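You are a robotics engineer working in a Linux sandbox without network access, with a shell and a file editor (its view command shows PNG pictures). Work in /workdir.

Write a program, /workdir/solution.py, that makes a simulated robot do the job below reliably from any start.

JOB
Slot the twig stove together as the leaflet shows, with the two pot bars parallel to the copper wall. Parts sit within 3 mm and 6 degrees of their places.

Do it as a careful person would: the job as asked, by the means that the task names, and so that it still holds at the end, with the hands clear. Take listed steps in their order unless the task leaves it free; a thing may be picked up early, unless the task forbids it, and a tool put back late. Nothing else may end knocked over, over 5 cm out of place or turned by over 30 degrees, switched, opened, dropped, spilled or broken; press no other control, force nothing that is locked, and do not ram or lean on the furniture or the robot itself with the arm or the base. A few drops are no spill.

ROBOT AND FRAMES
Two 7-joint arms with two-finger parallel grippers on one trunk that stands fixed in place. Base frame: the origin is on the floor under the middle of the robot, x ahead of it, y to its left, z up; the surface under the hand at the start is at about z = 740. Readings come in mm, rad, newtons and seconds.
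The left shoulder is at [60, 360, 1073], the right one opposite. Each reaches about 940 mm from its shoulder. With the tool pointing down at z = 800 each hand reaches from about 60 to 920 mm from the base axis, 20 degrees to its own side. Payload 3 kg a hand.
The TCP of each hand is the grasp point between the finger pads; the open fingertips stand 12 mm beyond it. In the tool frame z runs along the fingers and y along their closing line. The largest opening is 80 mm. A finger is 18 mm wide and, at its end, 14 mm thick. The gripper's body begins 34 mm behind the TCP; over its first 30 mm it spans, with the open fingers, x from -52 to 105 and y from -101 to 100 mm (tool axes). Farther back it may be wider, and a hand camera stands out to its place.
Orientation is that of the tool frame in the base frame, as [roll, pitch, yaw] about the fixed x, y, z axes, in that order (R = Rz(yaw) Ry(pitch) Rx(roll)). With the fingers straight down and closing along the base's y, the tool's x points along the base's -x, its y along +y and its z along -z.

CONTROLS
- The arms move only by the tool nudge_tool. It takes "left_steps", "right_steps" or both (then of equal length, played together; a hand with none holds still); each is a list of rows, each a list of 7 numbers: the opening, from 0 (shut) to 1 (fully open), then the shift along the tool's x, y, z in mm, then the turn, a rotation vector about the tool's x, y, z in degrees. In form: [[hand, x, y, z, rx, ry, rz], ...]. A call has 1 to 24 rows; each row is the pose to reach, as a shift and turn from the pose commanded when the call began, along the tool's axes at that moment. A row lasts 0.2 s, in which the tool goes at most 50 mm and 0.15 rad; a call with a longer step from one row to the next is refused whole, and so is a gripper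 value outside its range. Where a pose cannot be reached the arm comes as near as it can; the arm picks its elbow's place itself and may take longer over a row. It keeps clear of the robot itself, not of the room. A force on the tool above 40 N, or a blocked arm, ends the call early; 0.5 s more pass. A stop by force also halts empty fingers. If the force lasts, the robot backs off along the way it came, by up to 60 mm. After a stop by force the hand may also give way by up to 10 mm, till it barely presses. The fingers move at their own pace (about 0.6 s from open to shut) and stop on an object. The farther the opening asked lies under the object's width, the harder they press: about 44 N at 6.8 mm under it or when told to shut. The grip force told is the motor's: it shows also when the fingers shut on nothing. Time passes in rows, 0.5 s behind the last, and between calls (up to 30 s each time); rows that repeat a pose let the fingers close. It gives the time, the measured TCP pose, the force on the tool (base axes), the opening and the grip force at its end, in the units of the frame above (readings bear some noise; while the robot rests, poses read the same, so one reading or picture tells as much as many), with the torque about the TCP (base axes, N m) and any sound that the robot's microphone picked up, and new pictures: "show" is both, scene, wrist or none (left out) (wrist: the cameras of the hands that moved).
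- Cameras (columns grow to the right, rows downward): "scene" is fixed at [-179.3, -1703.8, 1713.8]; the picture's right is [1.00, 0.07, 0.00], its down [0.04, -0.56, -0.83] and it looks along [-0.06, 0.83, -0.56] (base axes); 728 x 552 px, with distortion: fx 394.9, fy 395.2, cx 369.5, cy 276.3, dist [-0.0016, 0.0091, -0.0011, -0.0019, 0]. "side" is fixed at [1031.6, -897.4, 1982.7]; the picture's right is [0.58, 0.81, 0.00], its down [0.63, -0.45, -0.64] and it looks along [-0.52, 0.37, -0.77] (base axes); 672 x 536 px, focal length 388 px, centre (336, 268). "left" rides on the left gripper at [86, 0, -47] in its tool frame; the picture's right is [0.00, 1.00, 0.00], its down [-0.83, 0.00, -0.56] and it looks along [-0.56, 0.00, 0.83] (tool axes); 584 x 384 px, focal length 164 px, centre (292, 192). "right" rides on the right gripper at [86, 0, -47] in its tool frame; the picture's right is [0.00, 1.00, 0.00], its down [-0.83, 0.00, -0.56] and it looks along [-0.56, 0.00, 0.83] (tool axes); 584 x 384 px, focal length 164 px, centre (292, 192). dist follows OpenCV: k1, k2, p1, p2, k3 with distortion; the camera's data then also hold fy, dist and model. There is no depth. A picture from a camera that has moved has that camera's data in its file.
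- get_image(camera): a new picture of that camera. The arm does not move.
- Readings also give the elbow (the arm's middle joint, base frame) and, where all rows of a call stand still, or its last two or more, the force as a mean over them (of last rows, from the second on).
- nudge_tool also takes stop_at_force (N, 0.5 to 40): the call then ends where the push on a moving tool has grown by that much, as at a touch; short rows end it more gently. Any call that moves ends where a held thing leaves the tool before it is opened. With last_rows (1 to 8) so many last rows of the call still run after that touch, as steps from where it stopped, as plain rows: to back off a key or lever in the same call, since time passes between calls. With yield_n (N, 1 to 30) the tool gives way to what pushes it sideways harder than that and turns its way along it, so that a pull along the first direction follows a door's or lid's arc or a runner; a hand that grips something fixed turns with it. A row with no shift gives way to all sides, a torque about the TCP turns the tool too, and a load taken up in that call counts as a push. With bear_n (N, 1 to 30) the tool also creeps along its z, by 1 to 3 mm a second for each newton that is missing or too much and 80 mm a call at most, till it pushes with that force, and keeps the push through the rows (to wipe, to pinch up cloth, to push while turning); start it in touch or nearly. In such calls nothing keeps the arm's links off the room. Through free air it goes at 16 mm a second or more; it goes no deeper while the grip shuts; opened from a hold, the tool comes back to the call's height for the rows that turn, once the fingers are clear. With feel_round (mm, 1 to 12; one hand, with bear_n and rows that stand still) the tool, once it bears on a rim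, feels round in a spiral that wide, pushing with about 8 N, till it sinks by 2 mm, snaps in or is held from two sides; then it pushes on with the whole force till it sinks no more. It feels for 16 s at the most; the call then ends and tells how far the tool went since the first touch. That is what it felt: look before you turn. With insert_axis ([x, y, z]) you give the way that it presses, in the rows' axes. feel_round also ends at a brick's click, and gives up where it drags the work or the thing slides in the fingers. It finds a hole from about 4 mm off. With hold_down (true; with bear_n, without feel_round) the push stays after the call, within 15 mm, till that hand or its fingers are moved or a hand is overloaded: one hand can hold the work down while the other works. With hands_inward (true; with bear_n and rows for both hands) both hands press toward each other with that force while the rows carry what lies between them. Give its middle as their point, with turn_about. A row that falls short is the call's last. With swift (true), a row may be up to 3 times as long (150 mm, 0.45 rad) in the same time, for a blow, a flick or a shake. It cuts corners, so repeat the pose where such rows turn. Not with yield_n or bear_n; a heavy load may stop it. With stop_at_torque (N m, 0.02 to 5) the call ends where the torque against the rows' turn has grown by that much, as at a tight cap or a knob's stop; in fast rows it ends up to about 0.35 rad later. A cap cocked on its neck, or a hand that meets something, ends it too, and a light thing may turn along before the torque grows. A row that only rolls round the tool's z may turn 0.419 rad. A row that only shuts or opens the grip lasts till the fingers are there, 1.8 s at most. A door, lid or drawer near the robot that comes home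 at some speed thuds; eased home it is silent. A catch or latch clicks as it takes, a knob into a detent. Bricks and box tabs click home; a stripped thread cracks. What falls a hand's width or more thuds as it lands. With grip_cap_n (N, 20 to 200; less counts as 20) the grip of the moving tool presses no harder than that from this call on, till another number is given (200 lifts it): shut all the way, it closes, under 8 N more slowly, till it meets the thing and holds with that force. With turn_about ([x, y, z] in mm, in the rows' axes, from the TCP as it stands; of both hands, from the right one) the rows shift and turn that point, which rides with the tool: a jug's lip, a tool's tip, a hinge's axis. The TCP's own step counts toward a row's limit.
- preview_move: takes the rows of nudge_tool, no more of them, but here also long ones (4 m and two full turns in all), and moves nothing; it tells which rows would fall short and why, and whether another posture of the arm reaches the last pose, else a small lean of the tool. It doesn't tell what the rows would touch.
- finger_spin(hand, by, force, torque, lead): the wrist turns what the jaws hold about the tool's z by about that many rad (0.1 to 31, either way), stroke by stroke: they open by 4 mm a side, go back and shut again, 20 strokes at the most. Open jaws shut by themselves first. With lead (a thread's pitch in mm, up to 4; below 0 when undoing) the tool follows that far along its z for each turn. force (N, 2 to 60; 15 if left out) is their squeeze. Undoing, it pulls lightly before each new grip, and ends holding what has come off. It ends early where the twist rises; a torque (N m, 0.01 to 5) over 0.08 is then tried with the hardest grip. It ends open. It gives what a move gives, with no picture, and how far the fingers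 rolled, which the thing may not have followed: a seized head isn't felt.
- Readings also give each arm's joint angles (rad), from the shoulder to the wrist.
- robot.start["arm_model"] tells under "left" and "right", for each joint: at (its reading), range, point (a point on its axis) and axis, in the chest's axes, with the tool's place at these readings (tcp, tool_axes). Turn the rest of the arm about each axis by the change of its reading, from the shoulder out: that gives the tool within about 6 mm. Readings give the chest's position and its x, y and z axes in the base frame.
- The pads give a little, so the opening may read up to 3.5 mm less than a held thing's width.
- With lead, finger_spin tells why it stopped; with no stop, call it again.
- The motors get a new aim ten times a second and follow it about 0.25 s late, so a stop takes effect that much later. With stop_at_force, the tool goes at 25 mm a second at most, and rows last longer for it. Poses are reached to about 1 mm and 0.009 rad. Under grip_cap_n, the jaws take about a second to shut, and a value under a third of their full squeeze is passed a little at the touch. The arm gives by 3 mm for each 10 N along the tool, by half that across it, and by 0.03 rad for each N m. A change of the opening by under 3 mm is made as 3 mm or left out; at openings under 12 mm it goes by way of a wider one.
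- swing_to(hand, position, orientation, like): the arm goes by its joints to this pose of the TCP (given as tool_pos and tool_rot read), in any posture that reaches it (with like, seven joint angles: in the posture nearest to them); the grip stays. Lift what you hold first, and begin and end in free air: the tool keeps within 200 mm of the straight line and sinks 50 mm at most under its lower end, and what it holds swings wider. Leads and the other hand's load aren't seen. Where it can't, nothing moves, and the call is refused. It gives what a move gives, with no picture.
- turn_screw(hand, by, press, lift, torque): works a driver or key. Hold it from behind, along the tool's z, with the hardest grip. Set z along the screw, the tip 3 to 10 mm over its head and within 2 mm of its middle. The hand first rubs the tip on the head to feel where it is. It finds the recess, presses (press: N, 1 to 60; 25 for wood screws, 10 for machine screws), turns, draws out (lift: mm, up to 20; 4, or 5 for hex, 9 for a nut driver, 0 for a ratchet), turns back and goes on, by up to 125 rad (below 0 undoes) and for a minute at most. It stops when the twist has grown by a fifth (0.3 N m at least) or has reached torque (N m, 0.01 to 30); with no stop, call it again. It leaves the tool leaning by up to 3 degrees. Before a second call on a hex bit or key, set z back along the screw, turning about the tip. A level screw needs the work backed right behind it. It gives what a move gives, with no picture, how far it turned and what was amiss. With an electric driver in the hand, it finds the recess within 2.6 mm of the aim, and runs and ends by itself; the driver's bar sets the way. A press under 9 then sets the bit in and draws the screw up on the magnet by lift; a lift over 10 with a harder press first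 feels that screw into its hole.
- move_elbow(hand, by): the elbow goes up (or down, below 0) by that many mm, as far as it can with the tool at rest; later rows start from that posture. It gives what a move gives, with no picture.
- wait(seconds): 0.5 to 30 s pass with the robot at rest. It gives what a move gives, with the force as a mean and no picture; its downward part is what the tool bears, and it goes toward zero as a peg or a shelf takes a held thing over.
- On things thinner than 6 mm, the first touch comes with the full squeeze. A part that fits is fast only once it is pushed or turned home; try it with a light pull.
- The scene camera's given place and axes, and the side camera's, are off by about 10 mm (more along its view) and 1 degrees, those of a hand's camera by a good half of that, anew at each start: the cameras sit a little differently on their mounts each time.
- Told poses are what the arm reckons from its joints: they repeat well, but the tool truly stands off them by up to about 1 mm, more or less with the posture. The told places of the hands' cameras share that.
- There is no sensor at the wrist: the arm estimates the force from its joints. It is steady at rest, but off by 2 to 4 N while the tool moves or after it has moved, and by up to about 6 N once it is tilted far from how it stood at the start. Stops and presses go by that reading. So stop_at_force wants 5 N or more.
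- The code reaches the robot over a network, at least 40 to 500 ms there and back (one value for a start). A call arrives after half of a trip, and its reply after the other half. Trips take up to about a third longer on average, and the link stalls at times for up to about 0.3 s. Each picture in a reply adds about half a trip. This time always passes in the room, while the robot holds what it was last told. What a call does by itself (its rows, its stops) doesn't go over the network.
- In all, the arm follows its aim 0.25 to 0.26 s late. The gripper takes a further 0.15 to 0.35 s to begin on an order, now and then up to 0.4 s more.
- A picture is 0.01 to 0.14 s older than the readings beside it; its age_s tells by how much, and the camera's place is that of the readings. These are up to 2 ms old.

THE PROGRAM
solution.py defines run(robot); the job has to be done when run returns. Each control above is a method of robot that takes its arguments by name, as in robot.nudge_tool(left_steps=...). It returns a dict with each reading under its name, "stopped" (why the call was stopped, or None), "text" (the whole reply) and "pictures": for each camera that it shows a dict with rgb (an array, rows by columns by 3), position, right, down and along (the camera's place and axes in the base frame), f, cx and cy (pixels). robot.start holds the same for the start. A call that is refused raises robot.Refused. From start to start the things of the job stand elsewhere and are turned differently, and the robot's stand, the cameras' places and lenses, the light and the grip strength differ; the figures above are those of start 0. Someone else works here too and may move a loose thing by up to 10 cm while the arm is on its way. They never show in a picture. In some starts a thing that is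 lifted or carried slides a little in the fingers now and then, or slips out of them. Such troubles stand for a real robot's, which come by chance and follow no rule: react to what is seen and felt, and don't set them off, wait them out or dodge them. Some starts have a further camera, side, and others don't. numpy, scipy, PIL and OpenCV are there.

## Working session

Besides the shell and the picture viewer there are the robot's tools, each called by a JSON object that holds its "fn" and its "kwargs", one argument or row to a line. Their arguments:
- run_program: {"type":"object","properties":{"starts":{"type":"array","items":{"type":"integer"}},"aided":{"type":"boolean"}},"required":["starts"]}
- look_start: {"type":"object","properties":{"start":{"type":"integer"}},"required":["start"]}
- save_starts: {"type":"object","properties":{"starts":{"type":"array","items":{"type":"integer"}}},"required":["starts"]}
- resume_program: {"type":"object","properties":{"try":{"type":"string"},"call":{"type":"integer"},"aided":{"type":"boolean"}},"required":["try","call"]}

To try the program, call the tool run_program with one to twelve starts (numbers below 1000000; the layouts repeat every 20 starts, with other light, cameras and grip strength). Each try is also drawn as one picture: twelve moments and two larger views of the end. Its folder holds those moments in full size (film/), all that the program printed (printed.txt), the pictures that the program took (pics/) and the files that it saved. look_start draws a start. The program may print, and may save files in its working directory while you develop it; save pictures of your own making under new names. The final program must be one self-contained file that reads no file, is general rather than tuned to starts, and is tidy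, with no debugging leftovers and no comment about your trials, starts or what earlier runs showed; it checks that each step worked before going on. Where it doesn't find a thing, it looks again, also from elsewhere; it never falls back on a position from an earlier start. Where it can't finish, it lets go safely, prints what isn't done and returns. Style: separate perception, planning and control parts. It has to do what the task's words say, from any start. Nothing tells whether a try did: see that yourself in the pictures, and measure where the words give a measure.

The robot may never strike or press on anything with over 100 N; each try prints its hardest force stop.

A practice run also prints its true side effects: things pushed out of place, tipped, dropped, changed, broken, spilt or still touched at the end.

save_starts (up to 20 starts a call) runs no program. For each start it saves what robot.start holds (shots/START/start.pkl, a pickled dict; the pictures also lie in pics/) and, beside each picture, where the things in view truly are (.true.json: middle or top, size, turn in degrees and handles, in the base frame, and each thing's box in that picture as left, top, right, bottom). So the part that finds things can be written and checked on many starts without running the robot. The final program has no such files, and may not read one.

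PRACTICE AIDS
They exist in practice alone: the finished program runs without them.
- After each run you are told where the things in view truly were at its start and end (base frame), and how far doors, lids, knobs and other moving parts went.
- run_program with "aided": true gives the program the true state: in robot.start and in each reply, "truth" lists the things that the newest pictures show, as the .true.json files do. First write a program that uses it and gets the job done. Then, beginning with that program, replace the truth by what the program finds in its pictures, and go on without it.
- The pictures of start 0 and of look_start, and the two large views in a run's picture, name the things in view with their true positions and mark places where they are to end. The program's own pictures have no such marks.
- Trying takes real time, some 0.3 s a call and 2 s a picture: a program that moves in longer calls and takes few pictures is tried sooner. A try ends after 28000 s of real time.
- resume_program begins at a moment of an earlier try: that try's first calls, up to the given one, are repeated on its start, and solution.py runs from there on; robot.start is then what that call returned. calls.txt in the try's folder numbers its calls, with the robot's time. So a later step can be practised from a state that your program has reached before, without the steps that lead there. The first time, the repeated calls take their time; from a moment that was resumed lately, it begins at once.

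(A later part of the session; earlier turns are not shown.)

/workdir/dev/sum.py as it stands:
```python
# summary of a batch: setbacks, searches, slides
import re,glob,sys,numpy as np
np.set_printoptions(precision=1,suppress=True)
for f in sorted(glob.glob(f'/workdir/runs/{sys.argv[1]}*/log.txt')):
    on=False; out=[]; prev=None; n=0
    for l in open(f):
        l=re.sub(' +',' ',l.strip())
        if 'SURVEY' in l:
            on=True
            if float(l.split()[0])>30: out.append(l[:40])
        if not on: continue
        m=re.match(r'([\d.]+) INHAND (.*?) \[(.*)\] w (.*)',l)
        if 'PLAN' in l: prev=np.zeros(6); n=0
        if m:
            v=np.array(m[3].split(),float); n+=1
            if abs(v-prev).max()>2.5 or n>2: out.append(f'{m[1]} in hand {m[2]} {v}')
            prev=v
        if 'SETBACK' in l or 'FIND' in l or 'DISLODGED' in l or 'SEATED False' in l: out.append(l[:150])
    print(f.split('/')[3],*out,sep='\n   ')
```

```bash
cd /workdir && python dev/sum.py 033 | cut -c1-200 | head -60; grep -n "PLAN copper" runs/033_start160/log.txt | head
```

```text
033_start159
   354.6 SETBACK in pick_up the top frame is not seen where it was
   375.2 FIND top frame True [ 631.75 -265.87 748.9 0.05 0.27 74.93]
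   375.2 SEATED False top frame [ 196.06 -21.94 -114.19 -0.21 -0.15 -15. ]
033_start160
   61.8 in hand fire basket [-0.9  0.   0.6 -0.1  0.9  0. ]
   348.7 SETBACK in send stopped in row 12 (left hand): the held thing left the tool; the commanded pose is now the measured one
   374.2 FIND copper wall True [715.95 315.74 754.78 71.32 50.94 69. ]
   374.2 SEATED False copper wall [-235.21 16.68 -26.1 -79.95 13.33 -4.51]
   413.3 in hand copper wall [ 3.1  0.1 -2.  -0.1 -1.1 -0.2]
   419.0 in hand copper wall [ 5.2  0.  -1.6 -0.1 -8.1 -0.1]
   421.5 in hand copper wall [ 5.   0.1 -2.  -0.  -7.9  0. ]
   424.5 in hand copper wall [ 4.6  0.1 -2.2 -0.2 -7.5  0.2]
   430.1 in hand copper wall [  4.9   0.   -1.9  -0.3 -16.2   0.3]
   433.3 in hand copper wall [  5.2   0.1  -1.8  -0.3 -16.6   0.2]
   440.1 in hand copper wall [  5.5   0.   -1.8  -0.2 -16.4   0.3]
   444.9 in hand copper wall [  5.8   0.   -1.7  -0.3 -26.6   0.6]
   447.4 in hand copper wall [  6.   -0.   -1.4  -0.2 -26.5   0.5]
   449.6 in hand copper wall [  6.   -0.   -1.7  -0.2 -26.1   0.5]
   454.4 in hand copper wall [  5.5  -0.   -2.1  -0.1 -30.4   0.4]
   468.9 SETBACK in put_in the copper wall does not go in
   489.6 FIND copper wall True [715.06 292.43 754.74 64.58 63.54 80.61]
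   489.6 SEATED False copper wall [-211.87 15.53 -26.15 -81.33 0.62 7.9 ]
   528.4 in hand copper wall [ 0.1  0.1 -1.1  0.  -0.5 -0. ]
   533.7 in hand copper wall [-0.3  0.1 -1.1  0.1 -5.5  0.1]
   536.2 in hand copper wall [-0.1  0.1 -1.4 -0.1 -6.   0.2]
   538.4 in hand copper wall [-0.4  0.1 -1.3 -0.2 -5.8  0.2]
   543.4 in hand copper wall [  1.2   0.1  -1.1  -0.4 -16.6   0.1]
   546.0 in hand copper wall [  0.7   0.   -1.6  -0.5 -16.1   0.2]
   548.9 in hand copper wall [  0.4   0.   -1.7  -0.5 -15.7   0.1]
   553.9 in hand copper wall [  0.    0.1  -2.9  -0.6 -23.2   0.4]
   556.5 in hand copper wall [  1.    0.   -2.9  -0.5 -24.1   0.4]
   558.8 in hand copper wall [  1.2   0.1  -1.8  -0.5 -24.9   0.4]
   560.9 in hand copper wall [  1.2   0.1  -1.9  -0.5 -25.1   0.4]
   568.1 in hand copper wall [  1.4   0.   -2.3  -0.5 -30.6   0.3]
   585.7 SETBACK in put_in the copper wall does not go in
   608.3 FIND copper wall False [712.66 321.31 762.68 0.12 0.26 -90.11]
   672.5 FIND copper wall False [712.66 321.31 762.68 0.12 0.26 -90.11]
   672.5 SETBACK in seek a copper wall is nowhere to be seen
   725.6 FIND copper wall False [712.66 321.31 762.68 0.12 0.26 -90.11]
   790.4 FIND copper wall False [712.66 321.31 762.68 0.12 0.26 -90.11]
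   790.4 SETBACK in seek a copper wall is nowhere to be seen
   842.2 FIND copper wall False [712.66 321.31 762.68 0.12 0.26 -90.11]
   905.1 FIND copper wall False [712.66 321.31 762.68 0.12 0.26 -90.11]
   905.1 SETBACK in seek a copper wall is nowhere to be seen
   956.8 FIND copper wall False [712.66 321.31 762.68 0.12 0.26 -90.11]
   1019.3 FIND copper wall False [712.66 321.31 762.68 0.12 0.26 -90.11]
   1019.3 SETBACK in seek a copper wall is nowhere to be seen
   1072.1 FIND copper wall False [712.66 321.31 762.68 0.12 0.26 -90.11]
   1134.1 FIND copper wall False [712.66 321.31 762.68 0.12 0.26 -90.11]
   1134.1 SETBACK in seek a copper wall is nowhere to be seen
   1185.6 FIND copper wall False [712.66 321.31 762.68 0.12 0.26 -90.11]
   1248.4 FIND copper wall False [712.66 321.31 762.68 0.12 0.26 -90.11]
   1248.4 SETBACK in seek a copper wall is nowhere to be seen
   1301.9 FIND copper wall False [712.66 321.31 762.68 0.12 0.26 -90.11]
   1364.3 FIND copper wall False [712.66 321.31 762.68 0.12 0.26 -90.11]
   1364.3 SETBACK in seek a copper wall is nowhere to be seen
   1417.6 FIND copper wall False [712.66 321.31 762.68 0.12 0.26 -90.11]
   1480.3 FIND copper wall False [712.66 321.31 762.68 0.12 0.26 -90.11]
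   1480.3 SETBACK in seek a copper wall is nowhere to be seen
274: 326.7 PLAN copper wall ('left', 0, array([833.36, 360.43, 748.88,   0.  ,  -0.01, -89.96]), array([ 0., -0.,  0.]))
```

View /workdir/runs/033_start160/film.png

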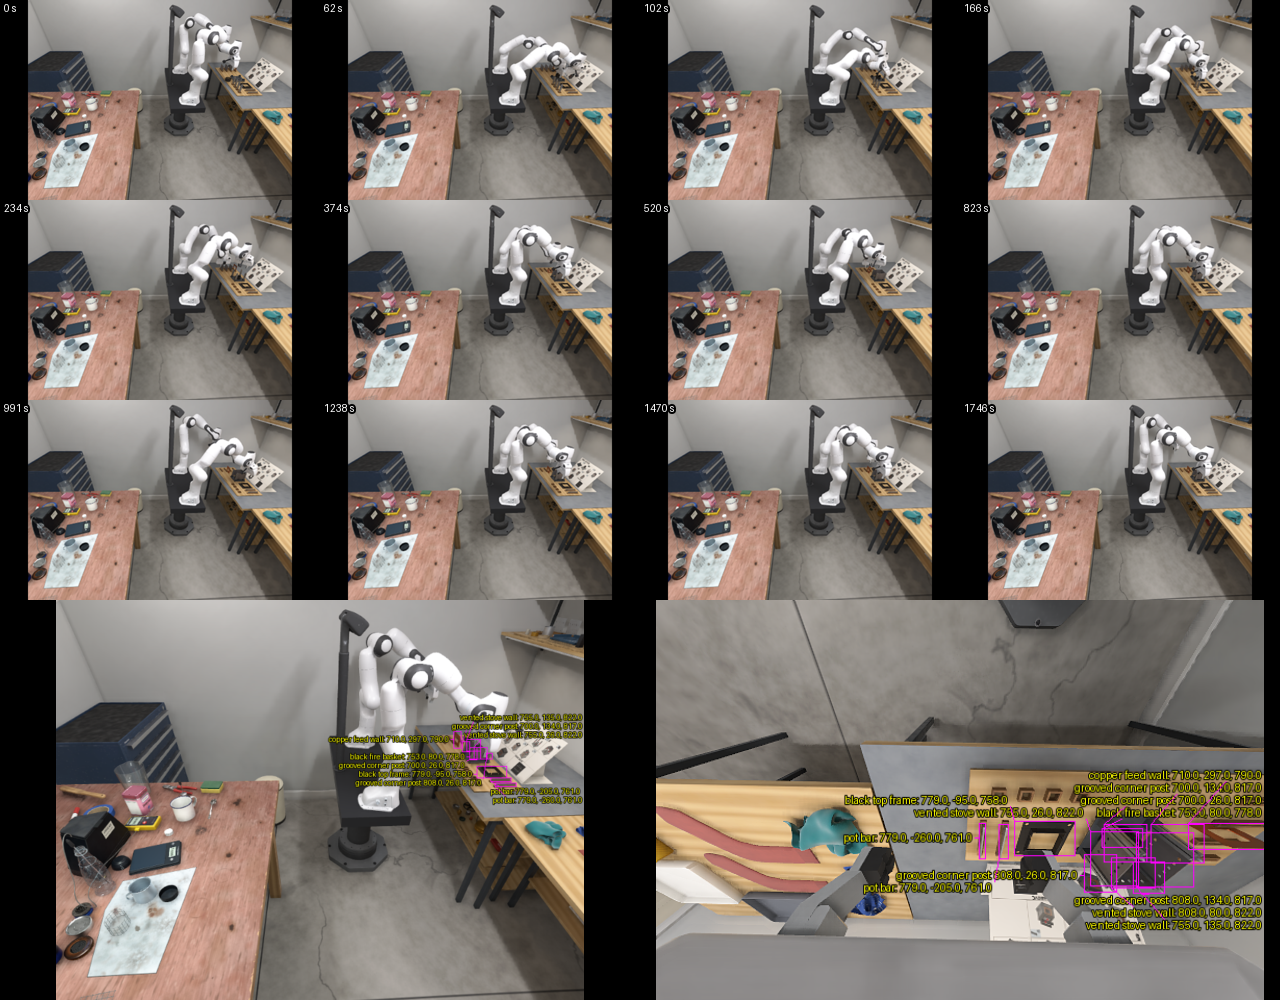

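```bash
cd /workdir && awk '$1>=326 && $1<=610' runs/033_start160/log.txt | grep -v "fit board" | grep -v "fit copper wall 0.[0-4]" | cut -c1-170
```

```text
 326.7   mv l 3   [754.3 134.7 917.6] err [ 0.1 -0.2 -0.3] 0.0 w 80.0 F [1.7, -1.5, -1.0] j [ 0.07  0.75  0.33  1.39 -0.26  1.04  0.45] ey 313
 326.7 views 33
 326.7     fit vented wall 0.94/93 [ 0.17  1.95 -0.26  1.04  0.28  0.2 ]
 326.7     fit vented wall 0.94/93 [ 0.3   2.04 -1.83  1.11  0.24  0.18]
 326.7 SEATED True vented wall [ 0.13  1.99 -0.26  1.04  0.28  0.18]
 326.7     fit vented wall 0.72/46 [ 0.01  0.34  0.6   1.66 -0.77 -0.35]
 326.7     fit vented wall 0.75/78 [-0.03  0.01  0.54 -0.26 -0.04 -0.12]
 326.7 PLAN copper wall ('left', 0, array([833.36, 360.43, 748.88,   0.  ,  -0.01, -89.96]), array([ 0., -0.,  0.]))
 333.1   mv l 22   [807.6 361.  865.3] err [-0.75  0.59 -0.58] 0.2 w 80.0 F [1.1, -2.7, -1.4] j [-0.35  0.94  0.51  1.27 -0.47  1.05 -1.35] ey 424
 337.2   mv r 16   [605.8 -29.6 992.2] err [ 0.12  0.18 -0.05] 0.2 w 79.8 F [1.5, -1.1, 2.3] j [ 0.44  0.25  0.09  2.03  0.11  0.62 -0.41] ey -286
 337.2 views 34
 337.2     fit copper wall 0.83/72 [ 0.23 -0.07 -0.25 -0.21  0.08 -0.06]
 340.1   mv l 3   [834.2 359.8 859.8] err [ 0.34 -0.38 -0.17] 0.2 w 19.6 F [0.5, -2.7, 0.4] j [-0.28  1.06  0.49  1.05 -0.47  1.13 -1.39] ey 410
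 342.5   mv l 4 9.0  [833.2 360.1 820.6] err [-0.66 -0.08  0.63] 0.2 w 19.6 F [0.7, -0.6, 0.9] j [-0.27  1.11  0.47  1.05 -0.48  1.08 -1.39] ey 409
 344.2   mv l 3   [833.5 360.2 820.5] err [ 0.3  0.1 -0.1] 0.5 w 1.8 F [2.8, -0.9, 0.5] j [-0.27  1.11  0.47  1.05 -0.48  1.08 -1.38] ey 409
 345.7   mv l 2 20.0  [833.4 360.4 838.7] err [-0.1  0.2  0.2] 0.2 w 1.5 F [0.7, -1.1, -1.0] j [-0.28  1.09  0.47  1.06 -0.47  1.1  -1.38] ey 409
 348.7 SETBACK in send stopped in row 12 (left hand): the held thing left the tool; the commanded pose is now the measured one
 350.2   mv l 3   [789.3 268.4 964.1] err [ 0.2 -0.1 -0.3] 0.2 w 13.0 F [0.7, -1.9, -0.9] j [-0.27  0.78  0.58  1.31 -0.43  1.18 -1.24] ey 390
 352.0   mv l 5   [ 789.   268.3 1009. ] err [-0.3 -0.1 -0.1] 0.0 w 13.0 F [0.4, -0.4, -0.3] j [-0.27  0.74  0.58  1.25 -0.41  1.26 -1.25] ey 385
 353.4   mv l 3   [ 789.   268.2 1029.2] err [ 0.  -0.1  0.2] 0.0 w 80.0 F [0.3, -1.2, 0.4] j [-0.26  0.73  0.59  1.22 -0.39  1.31 -1.26] ey 383
 356.7   mv r 13   [ 520.2 -319.7 1020.6] err [ 0.2  -0.06  0.6 ] 0.1 w 79.8 F [1.5, -0.8, 0.9] j [ 0.19 -0.19 -0.1   2.43 -0.03  0.91  0.11] ey -365
 358.4   elbow left 0.588 0.431
 361.4   mv l 11   [744.6 374.7 920.8] err [0.09 0.03 0.05] 0.1 w 80.0 F [1.1, -2.5, 0.4] j [-0.45  0.58  0.43  1.74  0.02  0.78 -1.27] ey 431
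 361.4 views 35
 363.1   elbow left 0.433 0.14
 368.6   mv l 24   [704.9 279.7 920.5] err [-0.12  0.26 -0.25] 0.3 w 80.0 F [0.3, -2.9, 0.3] j [ 0.15  0.39 -0.03  2.03  0.02  0.45 -0.01] ey 333
 368.6 views 36
 374.2   mv l 22   [723.  217.1 920.6] err [ 0.77  0.22 -0.15] 0.3 w 80.0 F [1.8, -2.5, -0.1] j [ 0.4   0.5  -0.18  1.83 -0.2   0.66  1.06] ey 286
 374.2 views 37
 374.2     fit copper wall 0.87/281 [-3.17 -9.15  3.44 -8.77  4.64  7.08]
 374.2     fit copper wall 0.88/282 [-0.5  -9.09  2.58 -8.95  0.7   6.74]
 374.2    slow find 6.6
 374.2 FIND copper wall True [715.95 315.74 754.78  71.32  50.94  69.  ]
 374.2    slow seek 7.7
 374.2 SEATED False copper wall [-235.21   16.68  -26.1   -79.95   13.33   -4.51]
 387.1   mv l 24   [699.2 283.9 910.2] err [-0.35 -0.21  0.44] 0.2 w 80.0 F [1.4, -1.2, -1.0] j [-0.14  0.49  0.28  1.84 -0.17  0.84 -1.22] ey 367
 388.8   mv l 5   [686.7 320.2 865.5] err [-0.17 -0.14 -0.36] 0.2 w 80.0 F [0.4, -1.2, -0.8] j [-0.19  0.53  0.27  1.91 -0.21  0.73 -1.37] ey 382
 392.4   mv r 13   [604.6 -29.4 992. ] err [-0.79  0.27 -0.25] 0.2 w 79.8 F [1.1, -2.6, 0.6] j [ 0.42  0.24  0.12  2.04  0.1   0.61 -0.41] ey -287
 392.4 views 38
 392.4     fit copper wall 0.90/155 [-0.12 -0.4  -0.09 -0.26  0.16 -0.15]
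 395.7   mv l 8   [779.2 320.6 816.4] err [ 0.82  0.19 -0.21] 0.2 w 60.0 F [-0.7, -1.4, -1.4] j [-0.1   1.01  0.24  1.14 -0.2   1.23 -1.43] ey 371
 398.0   mv l 4 9.0  [777.4 320.2 777.1] err [-0.98 -0.21  0.49] 0.2 w 60.0 F [0.9, -1.5, 0.0] j [-0.09  1.08  0.23  1.13 -0.21  1.17 -1.43] ey 371
 400.0   mv l 3 7.0 TOUCH [759.1 320.4 781.1] err [ 3.98 -0.03  1.01] 0.6 w 60.4 F [3.5, -1.8, -0.5] j [-0.11  0.99  0.23  1.29 -0.21  1.09 -1.42] ey 376
 404.9   mv l 21 27.0  [712.  320.5 819.4] err [-0.15  0.   -1.13] 0.6 w 60.0 F [1.1, -0.9, -0.1] j [-0.17  0.68  0.24  1.78 -0.24  0.72 -1.36] ey 383
 407.0   mv l 3   [711.8 320.7 818.7] err [-0.2  0.2 -0.7] 0.5 w 1.9 F [1.3, -1.8, -0.2] j [-0.17  0.68  0.24  1.79 -0.24  0.7  -1.36] ey 383
 408.5   mv l 2 20.0  [712.  320.1 837.9] err [ 0.2 -0.6  1.2] 0.2 w 1.9 F [-0.1, 0.2, -2.7] j [-0.17  0.64  0.25  1.79 -0.23  0.74 -1.36] ey 383
 413.3   mv l 20   [699.2  80.7 957.1] err [-0.48  0.57  0.21] 0.4 w 1.9 F [0.7, -1.5, -1.2] j [ 0.12  0.6   0.36  1.55 -0.23  1.04 -1.03] ey 302
 413.3 views 39
 413.3     fit copper wall 0.51/144 [-2.13  0.15  0.23  0.08 -0.9   0.16]
 413.3 INHAND copper wall [ 3.07  0.05 -2.04 -0.08 -1.11 -0.16] w 1.9
 415.6   mv l 1 7.0  [699.9  78.2 949.1] err [-0.04  0.66  0.06] 0.5 w 1.9 F [-0.3, -0.6, -1.4] j [ 0.14  0.61  0.35  1.54 -0.26  1.03 -1.01] ey 298
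 417.2   mv l 2 7.0 TOUCH [700.5  77.7 940.6] err [0.56 0.16 4.56] 0.5 w 1.9 F [1.7, -0.8, -1.0] j [ 0.14  0.63  0.35  1.54 -0.25  1.02 -1.01] ey 298
 419.0   mv l 10 7.0 TOUCH [700.3  76.9 939.5] err [ 0.36 -0.64 91.96] 0.6 w 1.9 F [0.7, -1.4, -0.7] j [-0.03  0.68  0.56  1.53 -0.41  1.06 -0.93] ey 323
 419.0 views 40
 419.0     fit copper wall 0.54/115 [-0.87 -0.    0.11  0.01  0.   -0.07]
 419.0 INHAND copper wall [ 5.17  0.03 -1.63 -0.09 -8.11 -0.09] w 1.9
 421.5   mv l 2 20.0  [700.6  77.6 955. ] err [ 0.3   0.7  -0.04] 0.5 w 1.9 F [1.9, -1.2, -0.9] j [-0.02  0.66  0.57  1.52 -0.4   1.09 -0.93] ey 322
 421.5 views 41
 421.5 INHAND copper wall [ 5.02  0.07 -2.05 -0.03 -7.94  0.02] w 1.9
 424.5   mv l 1 7.0  [699.5  76.3 946.9] err [-0.46  0.42 -1.28] 0.4 w 1.9 F [0.9, -1.3, -1.0] j [ 0.05  0.69  0.52  1.46 -0.48  1.17 -0.88] ey 305
 424.5 views 42
 424.5     fit copper wall 0.57/121 [-0.02  0.31  0.14  0.19  0.39 -0.21]
 424.5 INHAND copper wall [ 4.57  0.14 -2.25 -0.23 -7.55  0.21] w 1.9
 426.7   mv l 1 7.0  [699.6  76.1 945.1] err [-0.17 -0.19  1.13] 0.5 w 1.9 F [0.7, -2.0, -0.4] j [ 0.06  0.7   0.51  1.45 -0.48  1.18 -0.88] ey 305
 428.1   mv l 2 7.0 TOUCH [700.1  75.6 939.4] err [ 0.33 -0.69  4.43] 0.5 w 1.9 F [1.6, -1.1, -1.4] j [ 0.05  0.7   0.52  1.46 -0.47  1.16 -0.88] ey 306
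 430.1   mv l 10 7.0 TOUCH [700.1  75.7 936.9] err [ 0.33 -0.59 90.43] 0.4 w 1.9 F [0.4, -0.9, -0.3] j [-0.16  0.83  0.84  1.44 -0.73  1.25 -0.76] ey 343
 430.1 views 43
 430.1     fit copper wall 0.57/96 [-0.33  0.    0.37  0.08  0.34 -0.09]
 430.1 INHAND copper wall [  4.88   0.03  -1.89  -0.35 -16.21   0.27] w 1.9
 433.3   mv l 2 20.0  [699.3  75.4 955.1] err [-0.8  -0.3   1.13] 0.0 w 1.9 F [2.0, -2.4, -2.0] j [-0.16  0.81  0.85  1.43 -0.72  1.28 -0.77] ey 342
 433.3 views 44
 433.3     fit copper wall 0.52/109 [ 0.16  0.01 -0.01 -0.   -0.37  0.06]
 433.3 INHAND copper wall [  5.16   0.05  -1.79  -0.33 -16.58   0.21] w 1.9
 437.8   mv r 13   [ 519.7 -319.3 1020.1] err [-0.3   0.34  0.1 ] 0.3 w 79.8 F [1.5, -0.9, 0.4] j [ 0.17 -0.2  -0.08  2.43 -0.02  0.9   0.1 ] ey -363
 440.1   mv l 8   [699.7  75.7 947.5] err [ 0.11 -0.53 -0.06] 0.2 w 1.9 F [2.0, -1.2, -0.5] j [-0.03  0.83  0.76  1.34 -0.79  1.41 -0.74] ey 312
 440.1 views 45
 440.1     fit copper wall 0.57/83 [-0.51 -0.22  0.11 -0.15  0.18 -0.12]
 440.1 INHAND copper wall [  5.46   0.01  -1.82  -0.2  -16.4    0.35] w 1.9
 442.1   mv l 1 7.0  [699.8  76.3 943.7] err [0.22 0.51 0.24] 0.2 w 1.9 F [1.8, -1.9, -0.7] j [-0.04  0.84  0.76  1.35 -0.79  1.4  -0.74] ey 314
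 443.6   mv l 1 7.0 TOUCH [700.4  77.  939.6] err [ 0.83 -0.79  5.14] 0.2 w 1.9 F [2.0, -1.1, -0.7] j [-0.04  0.84  0.76  1.35 -0.79  1.38 -0.74] ey 314
 444.9   mv l 10 7.0 TOUCH [699.9  77.1 935.6] err [ 0.33 -0.69 89.64] 0.4 w 1.9 F [2.0, -1.7, -1.5] j [-0.04  0.84  0.75  1.36 -0.79  1.37 -0.73] ey 315
 444.9 views 46
 444.9     fit copper wall 0.53/77 [-0.67 -0.06  0.   -0.04 -0.18 -0.27]
 444.9 INHAND copper wall [  5.81   0.    -1.68  -0.26 -26.58   0.6 ] w 1.9
 447.4   mv l 2 20.0  [699.5  77.2 954.4] err [-0.4   0.1   0.94] 0.5 w 1.9 F [0.0, -1.9, -1.0] j [-0.04  0.81  0.76  1.35 -0.77  1.4  -0.74] ey 314
 447.4 views 47
 447.4 INHAND copper wall [  5.95  -0.01  -1.44  -0.22 -26.54   0.49] w 1.9
 449.6   mv l 2 7.0  [699.7  75.3 947.2] err [-0.07 -0.6   0.05] 0.3 w 1.9 F [1.6, -2.6, -0.9] j [ 0.11  0.88  0.67  1.21 -0.85  1.57 -0.73] ey 279
 449.6 views 48
 449.6     fit copper wall 0.53/76 [-0.43 -0.06  0.26 -0.04  0.41 -0.02]
 449.6 INHAND copper wall [  6.    -0.03  -1.72  -0.18 -26.13   0.52] w 1.9
 451.6   mv l 1 7.0  [699.8  76.8 942.3] err [ 0.24  0.64 -0.41] 0.3 w 1.9 F [1.1, -1.9, -1.0] j [ 0.09  0.87  0.67  1.24 -0.85  1.54 -0.73] ey 283
 453.0   mv l 1 7.0 TOUCH [700.7  75.3 938.4] err [1.12 1.14 4.69] 0.2 w 1.9 F [1.4, -2.8, -2.0] j [ 0.1   0.88  0.67  1.23 -0.85  1.54 -0.73] ey 281
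 454.4   mv l 10 7.0 TOUCH [700.   74.9 936.5] err [ 0.42  0.74 91.29] 0.7 w 1.9 F [1.6, -1.8, -0.9] j [ 0.1   0.87  0.67  1.24 -0.84  1.52 -0.72] ey 282
 454.4 views 49
 454.4     fit copper wall 0.54/74 [ 0.23 -0.16 -0.53 -0.12 -0.28  0.1 ]
 454.4 INHAND copper wall [  5.47  -0.02  -2.11  -0.05 -30.41   0.44] w 1.9
 457.0   mv l 2 20.0  [699.7  74.9 952.1] err [-0.3   0.   -0.61] 0.5 w 1.9 F [2.1, -1.8, -1.1] j [ 0.1   0.86  0.66  1.23 -0.84  1.55 -0.73] ey 280
 461.9   mv l 21   [712.1 317.  841.4] err [0.17 0.29 0.12] 0.2 w 1.9 F [1.4, -0.3, -1.0] j [-0.25  0.77  0.53  1.66 -0.99  1.17 -0.8 ] ey 387
 464.1   mv l 3 7.0 TOUCH [712.4 315.6 816.4] err [ 0.47 -1.11  3.12] 0.2 w 1.9 F [1.2, -2.3, -0.2] j [-0.25  0.83  0.53  1.64 -1.03  1.16 -0.77] ey 388
 465.9   mv l 3   [712.2 317.  816.4] err [-0.2  1.4  0. ] 0.0 w 12.9 F [1.5, -2.7, 0.1] j [-0.25  0.83  0.53  1.64 -1.03  1.16 -0.77] ey 389
 467.6   mv l 5   [711.2 316.7 861.3] err [-1.  -0.3 -0.1] 0.0 w 12.9 F [0.6, -2.7, -1.1] j [-0.27  0.74  0.56  1.66 -0.98  1.2  -0.81] ey 388
 468.9   mv l 3   [711.9 316.4 881.3] err [ 0.7 -0.3  0. ] 0.1 w 79.8 F [3.0, -2.6, -0.4] j [-0.27  0.71  0.56  1.67 -0.96  1.22 -0.84] ey 387
 468.9 SETBACK in put_in the copper wall does not go in
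 470.9   mv r 6   [ 519.7 -319.3 1020.1] err [-0.3   0.34  0.1 ] 0.2 w 79.8 F [0.8, -0.6, 0.7] j [ 0.17 -0.2  -0.08  2.43 -0.02  0.9   0.1 ] ey -363
 474.8   elbow left 0.565 0.288
 478.1   mv l 13   [715.1 315.2 920.4] err [ 0.48  0.42 -0.35] 0.2 w 79.8 F [0.9, -0.6, -0.8] j [-0.5   0.52  0.57  1.89 -0.06  0.68 -1.07] ey 425
 478.1 views 50
 479.7   elbow left 0.567 0.34
 484.4   mv l 20   [717.  319.  921.8] err [-0.51 -0.14  1.05] 0.2 w 79.8 F [0.9, -1.8, -0.9] j [ 0.03  0.41  0.03  2.   -0.03  0.46  0.02] ey 351
 484.4 views 51
 489.6   mv l 20   [715.4 323.1 919.8] err [ 0.22 -0.73 -0.95] 0.3 w 79.8 F [1.7, -2.5, -0.9] j [ 0.34  0.47 -0.27  1.89 -0.17  0.69  1.22] ey 309
 489.6 views 52
 489.6     fit copper wall 0.95/300 [-3.94 -2.4  -2.8  -8.76  4.67  5.57]
 489.6     fit copper wall 0.94/300 [ 0.44 -9.14  1.69 -8.73  0.68  5.23]
 489.6     fit copper wall 0.50/306 [-0.2   0.11 -0.62 -0.02 -0.69 -0.02]
 489.6    slow find 6.1
 489.6 FIND copper wall True [715.06 292.43 754.74  64.58  63.54  80.61]
 489.6    slow seek 7.0
 489.6 SEATED False copper wall [-211.87   15.53  -26.15  -81.33    0.62    7.9 ]
 502.0   mv l 24   [698.1 322.2 910.1] err [0.36 0.81 0.15] 0.4 w 79.8 F [0.8, -1.0, -0.7] j [-0.14  0.47  0.22  1.86 -0.14  0.82 -1.05] ey 372
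 504.1   mv l 7   [686.3 320.1 866. ] err [-0.57 -0.24  0.14] 0.4 w 79.8 F [-0.6, -0.8, 0.2] j [-0.19  0.52  0.26  1.92 -0.2   0.72 -1.37] ey 381
 507.6   mv r 13   [605.4 -29.8 990.8] err [-0.06 -0.18 -1.45] 0.3 w 79.8 F [1.5, -0.9, 1.8] j [ 0.39  0.25  0.14  2.04  0.09  0.62 -0.41] ey -289
 507.6 views 53
 507.6     fit copper wall 0.90/130 [-0.55 -0.6  -0.06 -0.29  0.1   0.4 ]
 511.1   mv l 9   [778.3 320.1 815.8] err [-0.56 -0.56 -0.23] 0.3 w 59.7 F [0.9, -1.0, -1.0] j [-0.09  1.01  0.23  1.14 -0.19  1.22 -1.43] ey 371
 513.5   mv l 4 9.0  [779.9 319.9 776.1] err [ 1.04 -0.76  0.07] 0.4 w 59.7 F [1.0, 0.9, -0.8] j [-0.09  1.08  0.22  1.12 -0.2   1.17 -1.43] ey 370
 515.3   mv l 3 7.0 TOUCH [762.2 320.6 779.5] err [ 7.33 -0.03 -0.4 ] 0.3 w 59.7 F [0.9, -1.1, -0.1] j [-0.1   1.01  0.23  1.25 -0.21  1.11 -1.42] ey 373
 520.2   mv l 21 27.0  [711.7 321.1 820.1] err [-0.26  0.51 -0.3 ] 0.4 w 59.7 F [1.9, -0.5, 0.1] j [-0.16  0.68  0.24  1.79 -0.23  0.71 -1.37] ey 383
 522.2   mv l 3   [712.1 321.  820.2] err [ 0.4 -0.1  0.1] 0.2 w 1.9 F [1.6, -1.3, -0.4] j [-0.16  0.68  0.24  1.79 -0.23  0.71 -1.37] ey 383
 523.6   mv l 2 20.0  [712.2 320.6 838.1] err [ 0.1 -0.4 -0.1] 0.1 w 1.9 F [1.4, -0.9, -1.9] j [-0.17  0.64  0.25  1.79 -0.22  0.74 -1.37] ey 383
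 528.4   mv l 20   [699.5  80.  956.8] err [-0.12 -0.12 -0.09] 0.2 w 1.9 F [0.5, -0.7, 0.2] j [ 0.13  0.6   0.35  1.55 -0.23  1.03 -1.03] ey 301
 528.4 views 54
 528.4     fit copper wall 0.54/147 [ 0.29  0.02  0.9  -0.04 -0.59  0.03]
 528.4 INHAND copper wall [ 0.05  0.07 -1.09  0.04 -0.48 -0.03] w 1.9
 530.5   mv l 1 7.0  [699.7  80.6 950.5] err [-0.26  0.21  0.75] 0.2 w 1.9 F [0.8, -1.9, -0.1] j [ 0.13  0.61  0.35  1.54 -0.24  1.04 -1.02] ey 300
 532.0   mv l 2 7.0 TOUCH [700.7  80.7 941.6] err [0.74 0.31 4.85] 0.2 w 1.9 F [1.3, -1.4, -2.1] j [ 0.13  0.62  0.35  1.55 -0.24  1.02 -1.02] ey 300
 533.7   mv l 10 7.0 TOUCH [700.6  80.8 940.6] err [ 0.64  0.41 92.35] 0.3 w 1.9 F [0.9, 0.0, -0.3] j [ 0.06  0.64  0.44  1.55 -0.31  1.02 -0.99] ey 311
 533.7 views 55
 533.7     fit copper wall 0.54/137 [-0.28 -0.07 -0.9  -0.06 -1.07 -0.14]
 533.7 INHAND copper wall [-0.33  0.07 -1.06  0.09 -5.55  0.11] w 1.9
 536.2   mv l 2 20.0  [700.5  80.4 955.4] err [-0.1  -0.4  -0.35] 0.0 w 1.9 F [0.2, -1.8, -1.7] j [ 0.05  0.62  0.45  1.54 -0.3   1.05 -0.99] ey 311
 536.2 views 56
 536.2     fit copper wall 0.50/137 [ 0.41  0.2   0.38  0.14 -0.51 -0.05]
 536.2 INHAND copper wall [-0.07  0.09 -1.41 -0.06 -6.05  0.16] w 1.9
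 538.4   mv l 1 7.0  [699.8  81.6 949.2] err [-0.03  0.86 -0.11] 0.3 w 1.9 F [1.5, -1.6, -0.6] j [ 0.12  0.64  0.4   1.5  -0.38  1.12 -0.94] ey 298
 538.4 views 57
 538.4     fit copper wall 0.53/129 [ 0.04  0.24 -0.14  0.17  0.22 -0.04]
 538.4 INHAND copper wall [-0.4   0.12 -1.3  -0.22 -5.84  0.18] w 1.9
 540.4   mv l 1 7.0  [698.6  81.  946. ] err [-0.95 -0.72  0.63] 0.3 w 1.9 F [1.3, -0.3, -1.7] j [ 0.11  0.65  0.41  1.5  -0.37  1.12 -0.94] ey 299
 541.6   mv l 1 7.0  [701.1  82.3 939.8] err [1.55 0.58 3.43] 0.6 w 1.9 F [1.0, 1.1, 3.7] j [ 0.11  0.66  0.41  1.49 -0.36  1.11 -0.94] ey 299
 543.4   mv l 10 7.0 TOUCH [701.7  82.7 935. ] err [ 2.15  0.98 87.13] 0.7 w 1.9 F [0.6, -1.2, -1.9] j [-0.05  0.73  0.63  1.48 -0.53  1.15 -0.86] ey 325
 543.4 views 58
 543.4     fit copper wall 0.51/97 [-0.65  0.15 -0.08  0.17  0.21 -0.02]
 543.4 INHAND copper wall [  1.2    0.05  -1.07  -0.41 -16.63   0.15] w 1.9
 546.0   mv l 3 20.0  [701.6  82.8 955.3] err [-0.1   0.1  -0.07] 0.1 w 1.9 F [2.3, -1.8, -2.1] j [-0.06  0.71  0.64  1.47 -0.52  1.18 -0.87] ey 325
 546.0 views 59
 546.0     fit copper wall 0.52/105 [-0.02  0.02  0.4   0.03  0.54 -0.01]
 546.0 INHAND copper wall [  0.68   0.03  -1.65  -0.45 -16.08   0.16] w 1.9
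 548.9   mv l 2 7.0  [700.2  80.2 950.4] err [ 0.22 -0.02  1.09] 0.4 w 1.9 F [-0.4, -1.0, -1.4] j [-0.18  0.96  1.02  1.32 -0.99  1.52 -0.67] ey 340
 548.9 views 60
 548.9     fit copper wall 0.56/98 [-0.17  0.06 -0.01  0.04  0.38  0.1 ]
 548.9 INHAND copper wall [  0.37   0.04  -1.72  -0.48 -15.7    0.05] w 1.9
 551.0   mv l 1 7.0  [699.9  79.9 944.6] err [-0.41 -0.62 -0.66] 0.1 w 1.9 F [2.2, -1.5, -0.9] j [-0.19  0.96  1.02  1.34 -0.99  1.5  -0.67] ey 343
 552.0   mv l 1 7.0  [701.   82.8 939.1] err [0.69 0.28 2.84] 0.4 w 1.9 F [1.1, -1.1, 4.5] j [-0.2   0.96  1.02  1.36 -0.99  1.48 -0.67] ey 347
 553.9   mv l 10 7.0 TOUCH [702.2  83.3 935.1] err [ 1.89  0.78 87.34] 0.5 w 1.9 F [2.1, -1.9, -2.4] j [-0.3   1.2   1.33  1.34 -1.29  1.66 -0.6 ] ey 372
 553.9 views 61
 553.9     fit copper wall 0.54/81 [-0.44  0.    0.2  -0.01 -0.55 -0.35]
 553.9 INHAND copper wall [  0.03   0.05  -2.89  -0.55 -23.25   0.37] w 1.9
 556.5   mv l 3 20.0  [701.3  83.1 955.2] err [-0.9  -0.2  -0.06] 0.1 w 1.9 F [0.9, -1.3, -1.9] j [-0.3   1.17  1.34  1.33 -1.27  1.68 -0.61] ey 371
 556.5 views 62
 556.5     fit copper wall 0.50/92 [ 0.17 -0.13  0.36 -0.08 -0.84 -0.04]
 556.5 INHAND copper wall [  0.98   0.03  -2.86  -0.47 -24.09   0.43] w 1.9
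 558.8   mv l 2 7.0  [700.4  81.7 952.6] err [0.62 1.17 4.69] 4.9 w 1.9 F [1.4, -1.9, -1.4] j [-0.24  1.16  1.3   1.28 -1.28  1.73 -0.62] ey 354
 558.8 views 63
 558.8     fit copper wall 0.52/87 [ 0.35  0.01 -0.93  0.01 -0.8   0.04]
 558.8 INHAND copper wall [  1.2    0.05  -1.75  -0.47 -24.88   0.4 ] w 1.9
 560.9   mv l 1 7.0  [700.4  81.9 952.3] err [0.65 2.13 7.61] 5.8 w 1.9 F [1.4, -1.9, -1.7] j [-0.24  1.16  1.3   1.28 -1.28  1.73 -0.62] ey 354
 560.9 views 64
 560.9     fit copper wall 0.50/87 [ 0.27  0.08  0.16  0.03 -0.17 -0.04]
 560.9 INHAND copper wall [  1.21   0.08  -1.91  -0.51 -25.06   0.43] w 1.9
 563.5   mv l 2 7.0  [700.6  81.2 948.3] err [0.84 1.37 7.74] 5.5 w 1.9 F [2.0, -1.6, -2.0] j [-0.25  1.24  1.4   1.27 -1.39  1.79 -0.6 ] ey 357
 564.8   mv l 2 7.0  [700.5  79.3 945.2] err [0.73 1.47 9.64] 6.3 w 1.9 F [1.3, -2.1, -1.4] j [-0.26  1.24  1.4   1.28 -1.38  1.78 -0.6 ] ey 359
 566.8   mv l 10 7.0 TOUCH [701.3  79.3 929.8] err [ 1.53  1.47 82.74] 11.1 w 1.9 F [2.5, -2.2, -2.9] j [-0.32  1.28  1.42  1.34 -1.39  1.7  -0.58] ey 379
 568.1   mv l 9 13.0 TOUCH [701.2  78.5 928.5] err [ 1.43  0.67 84.44] 10.1 w 1.9 F [1.4, -1.2, -1.7] j [-0.31  1.27  1.41  1.34 -1.39  1.7  -0.58] ey 376
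 568.1 views 65
 568.1     fit copper wall 0.50/81 [-0.25  0.01 -0.27  0.05 -0.58  0.1 ]
 568.1 INHAND copper wall [  1.38   0.04  -2.3   -0.54 -30.64   0.31] w 1.9
 571.1   mv l 3 20.0  [701.1  78.4 955.4] err [-0.1  -0.1   0.84] 0.7 w 1.9 F [0.4, -1.8, -2.7] j [-0.29  1.23  1.42  1.31 -1.35  1.74 -0.6 ] ey 369
 574.4   mv r 13   [ 519.9 -319.7 1019.6] err [-0.1  -0.06 -0.4 ] 0.0 w 79.8 F [-0.4, -0.2, 0.1] j [ 0.15 -0.19 -0.06  2.43 -0.01  0.9   0.1 ] ey -362
 579.2   mv l 20   [712.5 321.  844.4] err [0.69 0.66 1.22] 0.3 w 1.9 F [0.6, -1.8, -3.0] j [-0.69  1.24  1.25  1.62 -1.59  1.67 -0.7 ] ey 494
 580.9   mv l 3 7.0 TOUCH [712.7 321.  832. ] err [ 0.89  0.66 16.82] 0.3 w 1.9 F [0.8, -3.1, -1.4] j [-0.68  1.25  1.23  1.61 -1.59  1.65 -0.69] ey 492
 582.6   mv l 3   [712.6 321.  832. ] err [-0.1  0.   0. ] 0.0 w 12.9 F [0.8, -3.0, -1.7] j [-0.68  1.25  1.23  1.61 -1.59  1.65 -0.69] ey 492
 584.3   mv l 5   [711.5 320.9 877. ] err [-1.1 -0.1  0. ] 0.0 w 12.9 F [1.7, -2.5, -0.6] j [-0.7   1.2   1.29  1.63 -1.55  1.7  -0.72] ey 494
 585.7   mv l 3   [711.4 321.6 897.1] err [-0.1  0.7  0.1] 0.2 w 79.6 F [1.5, -3.0, -1.9] j [-0.71  1.16  1.31  1.63 -1.52  1.71 -0.73] ey 494
 585.7 SETBACK in put_in the copper wall does not go in
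 587.6   mv r 6   [ 520.1 -319.3 1019.6] err [ 0.1   0.34 -0.4 ] 0.0 w 79.8 F [0.1, -0.7, -0.8] j [ 0.15 -0.19 -0.06  2.43 -0.01  0.9   0.1 ] ey -362
 591.5   elbow left 1.307 0.185
 594.8   mv l 13   [715.5 316.8 920.7] err [ 0.5   0.17 -0.05] 0.2 w 79.6 F [1.4, -1.8, -0.6] j [-0.4   0.5   0.46  1.89  0.03  0.68 -1.13] ey 410
 594.8 views 66
 598.5   elbow left 0.463 0.461
 603.2   mv l 20   [717.5 321.  920.7] err [-0.38  0.   -0.05] 0.1 w 79.6 F [1.7, -2.3, -1.1] j [-0.07  0.42  0.13  2.   -0.11  0.47  0.08] ey 363
 603.2 views 67
 608.3   mv l 20   [715.2 325.5 920.4] err [-0.34 -0.18 -0.35] 0.3 w 79.6 F [2.7, -2.5, -1.2] j [ 0.25  0.45 -0.17  1.9  -0.25  0.68  1.27] ey 322
 608.3 views 68
 608.3    slow find 20.4
 608.3 FIND copper wall False [712.66 321.31 762.68   0.12   0.26 -90.11]
```

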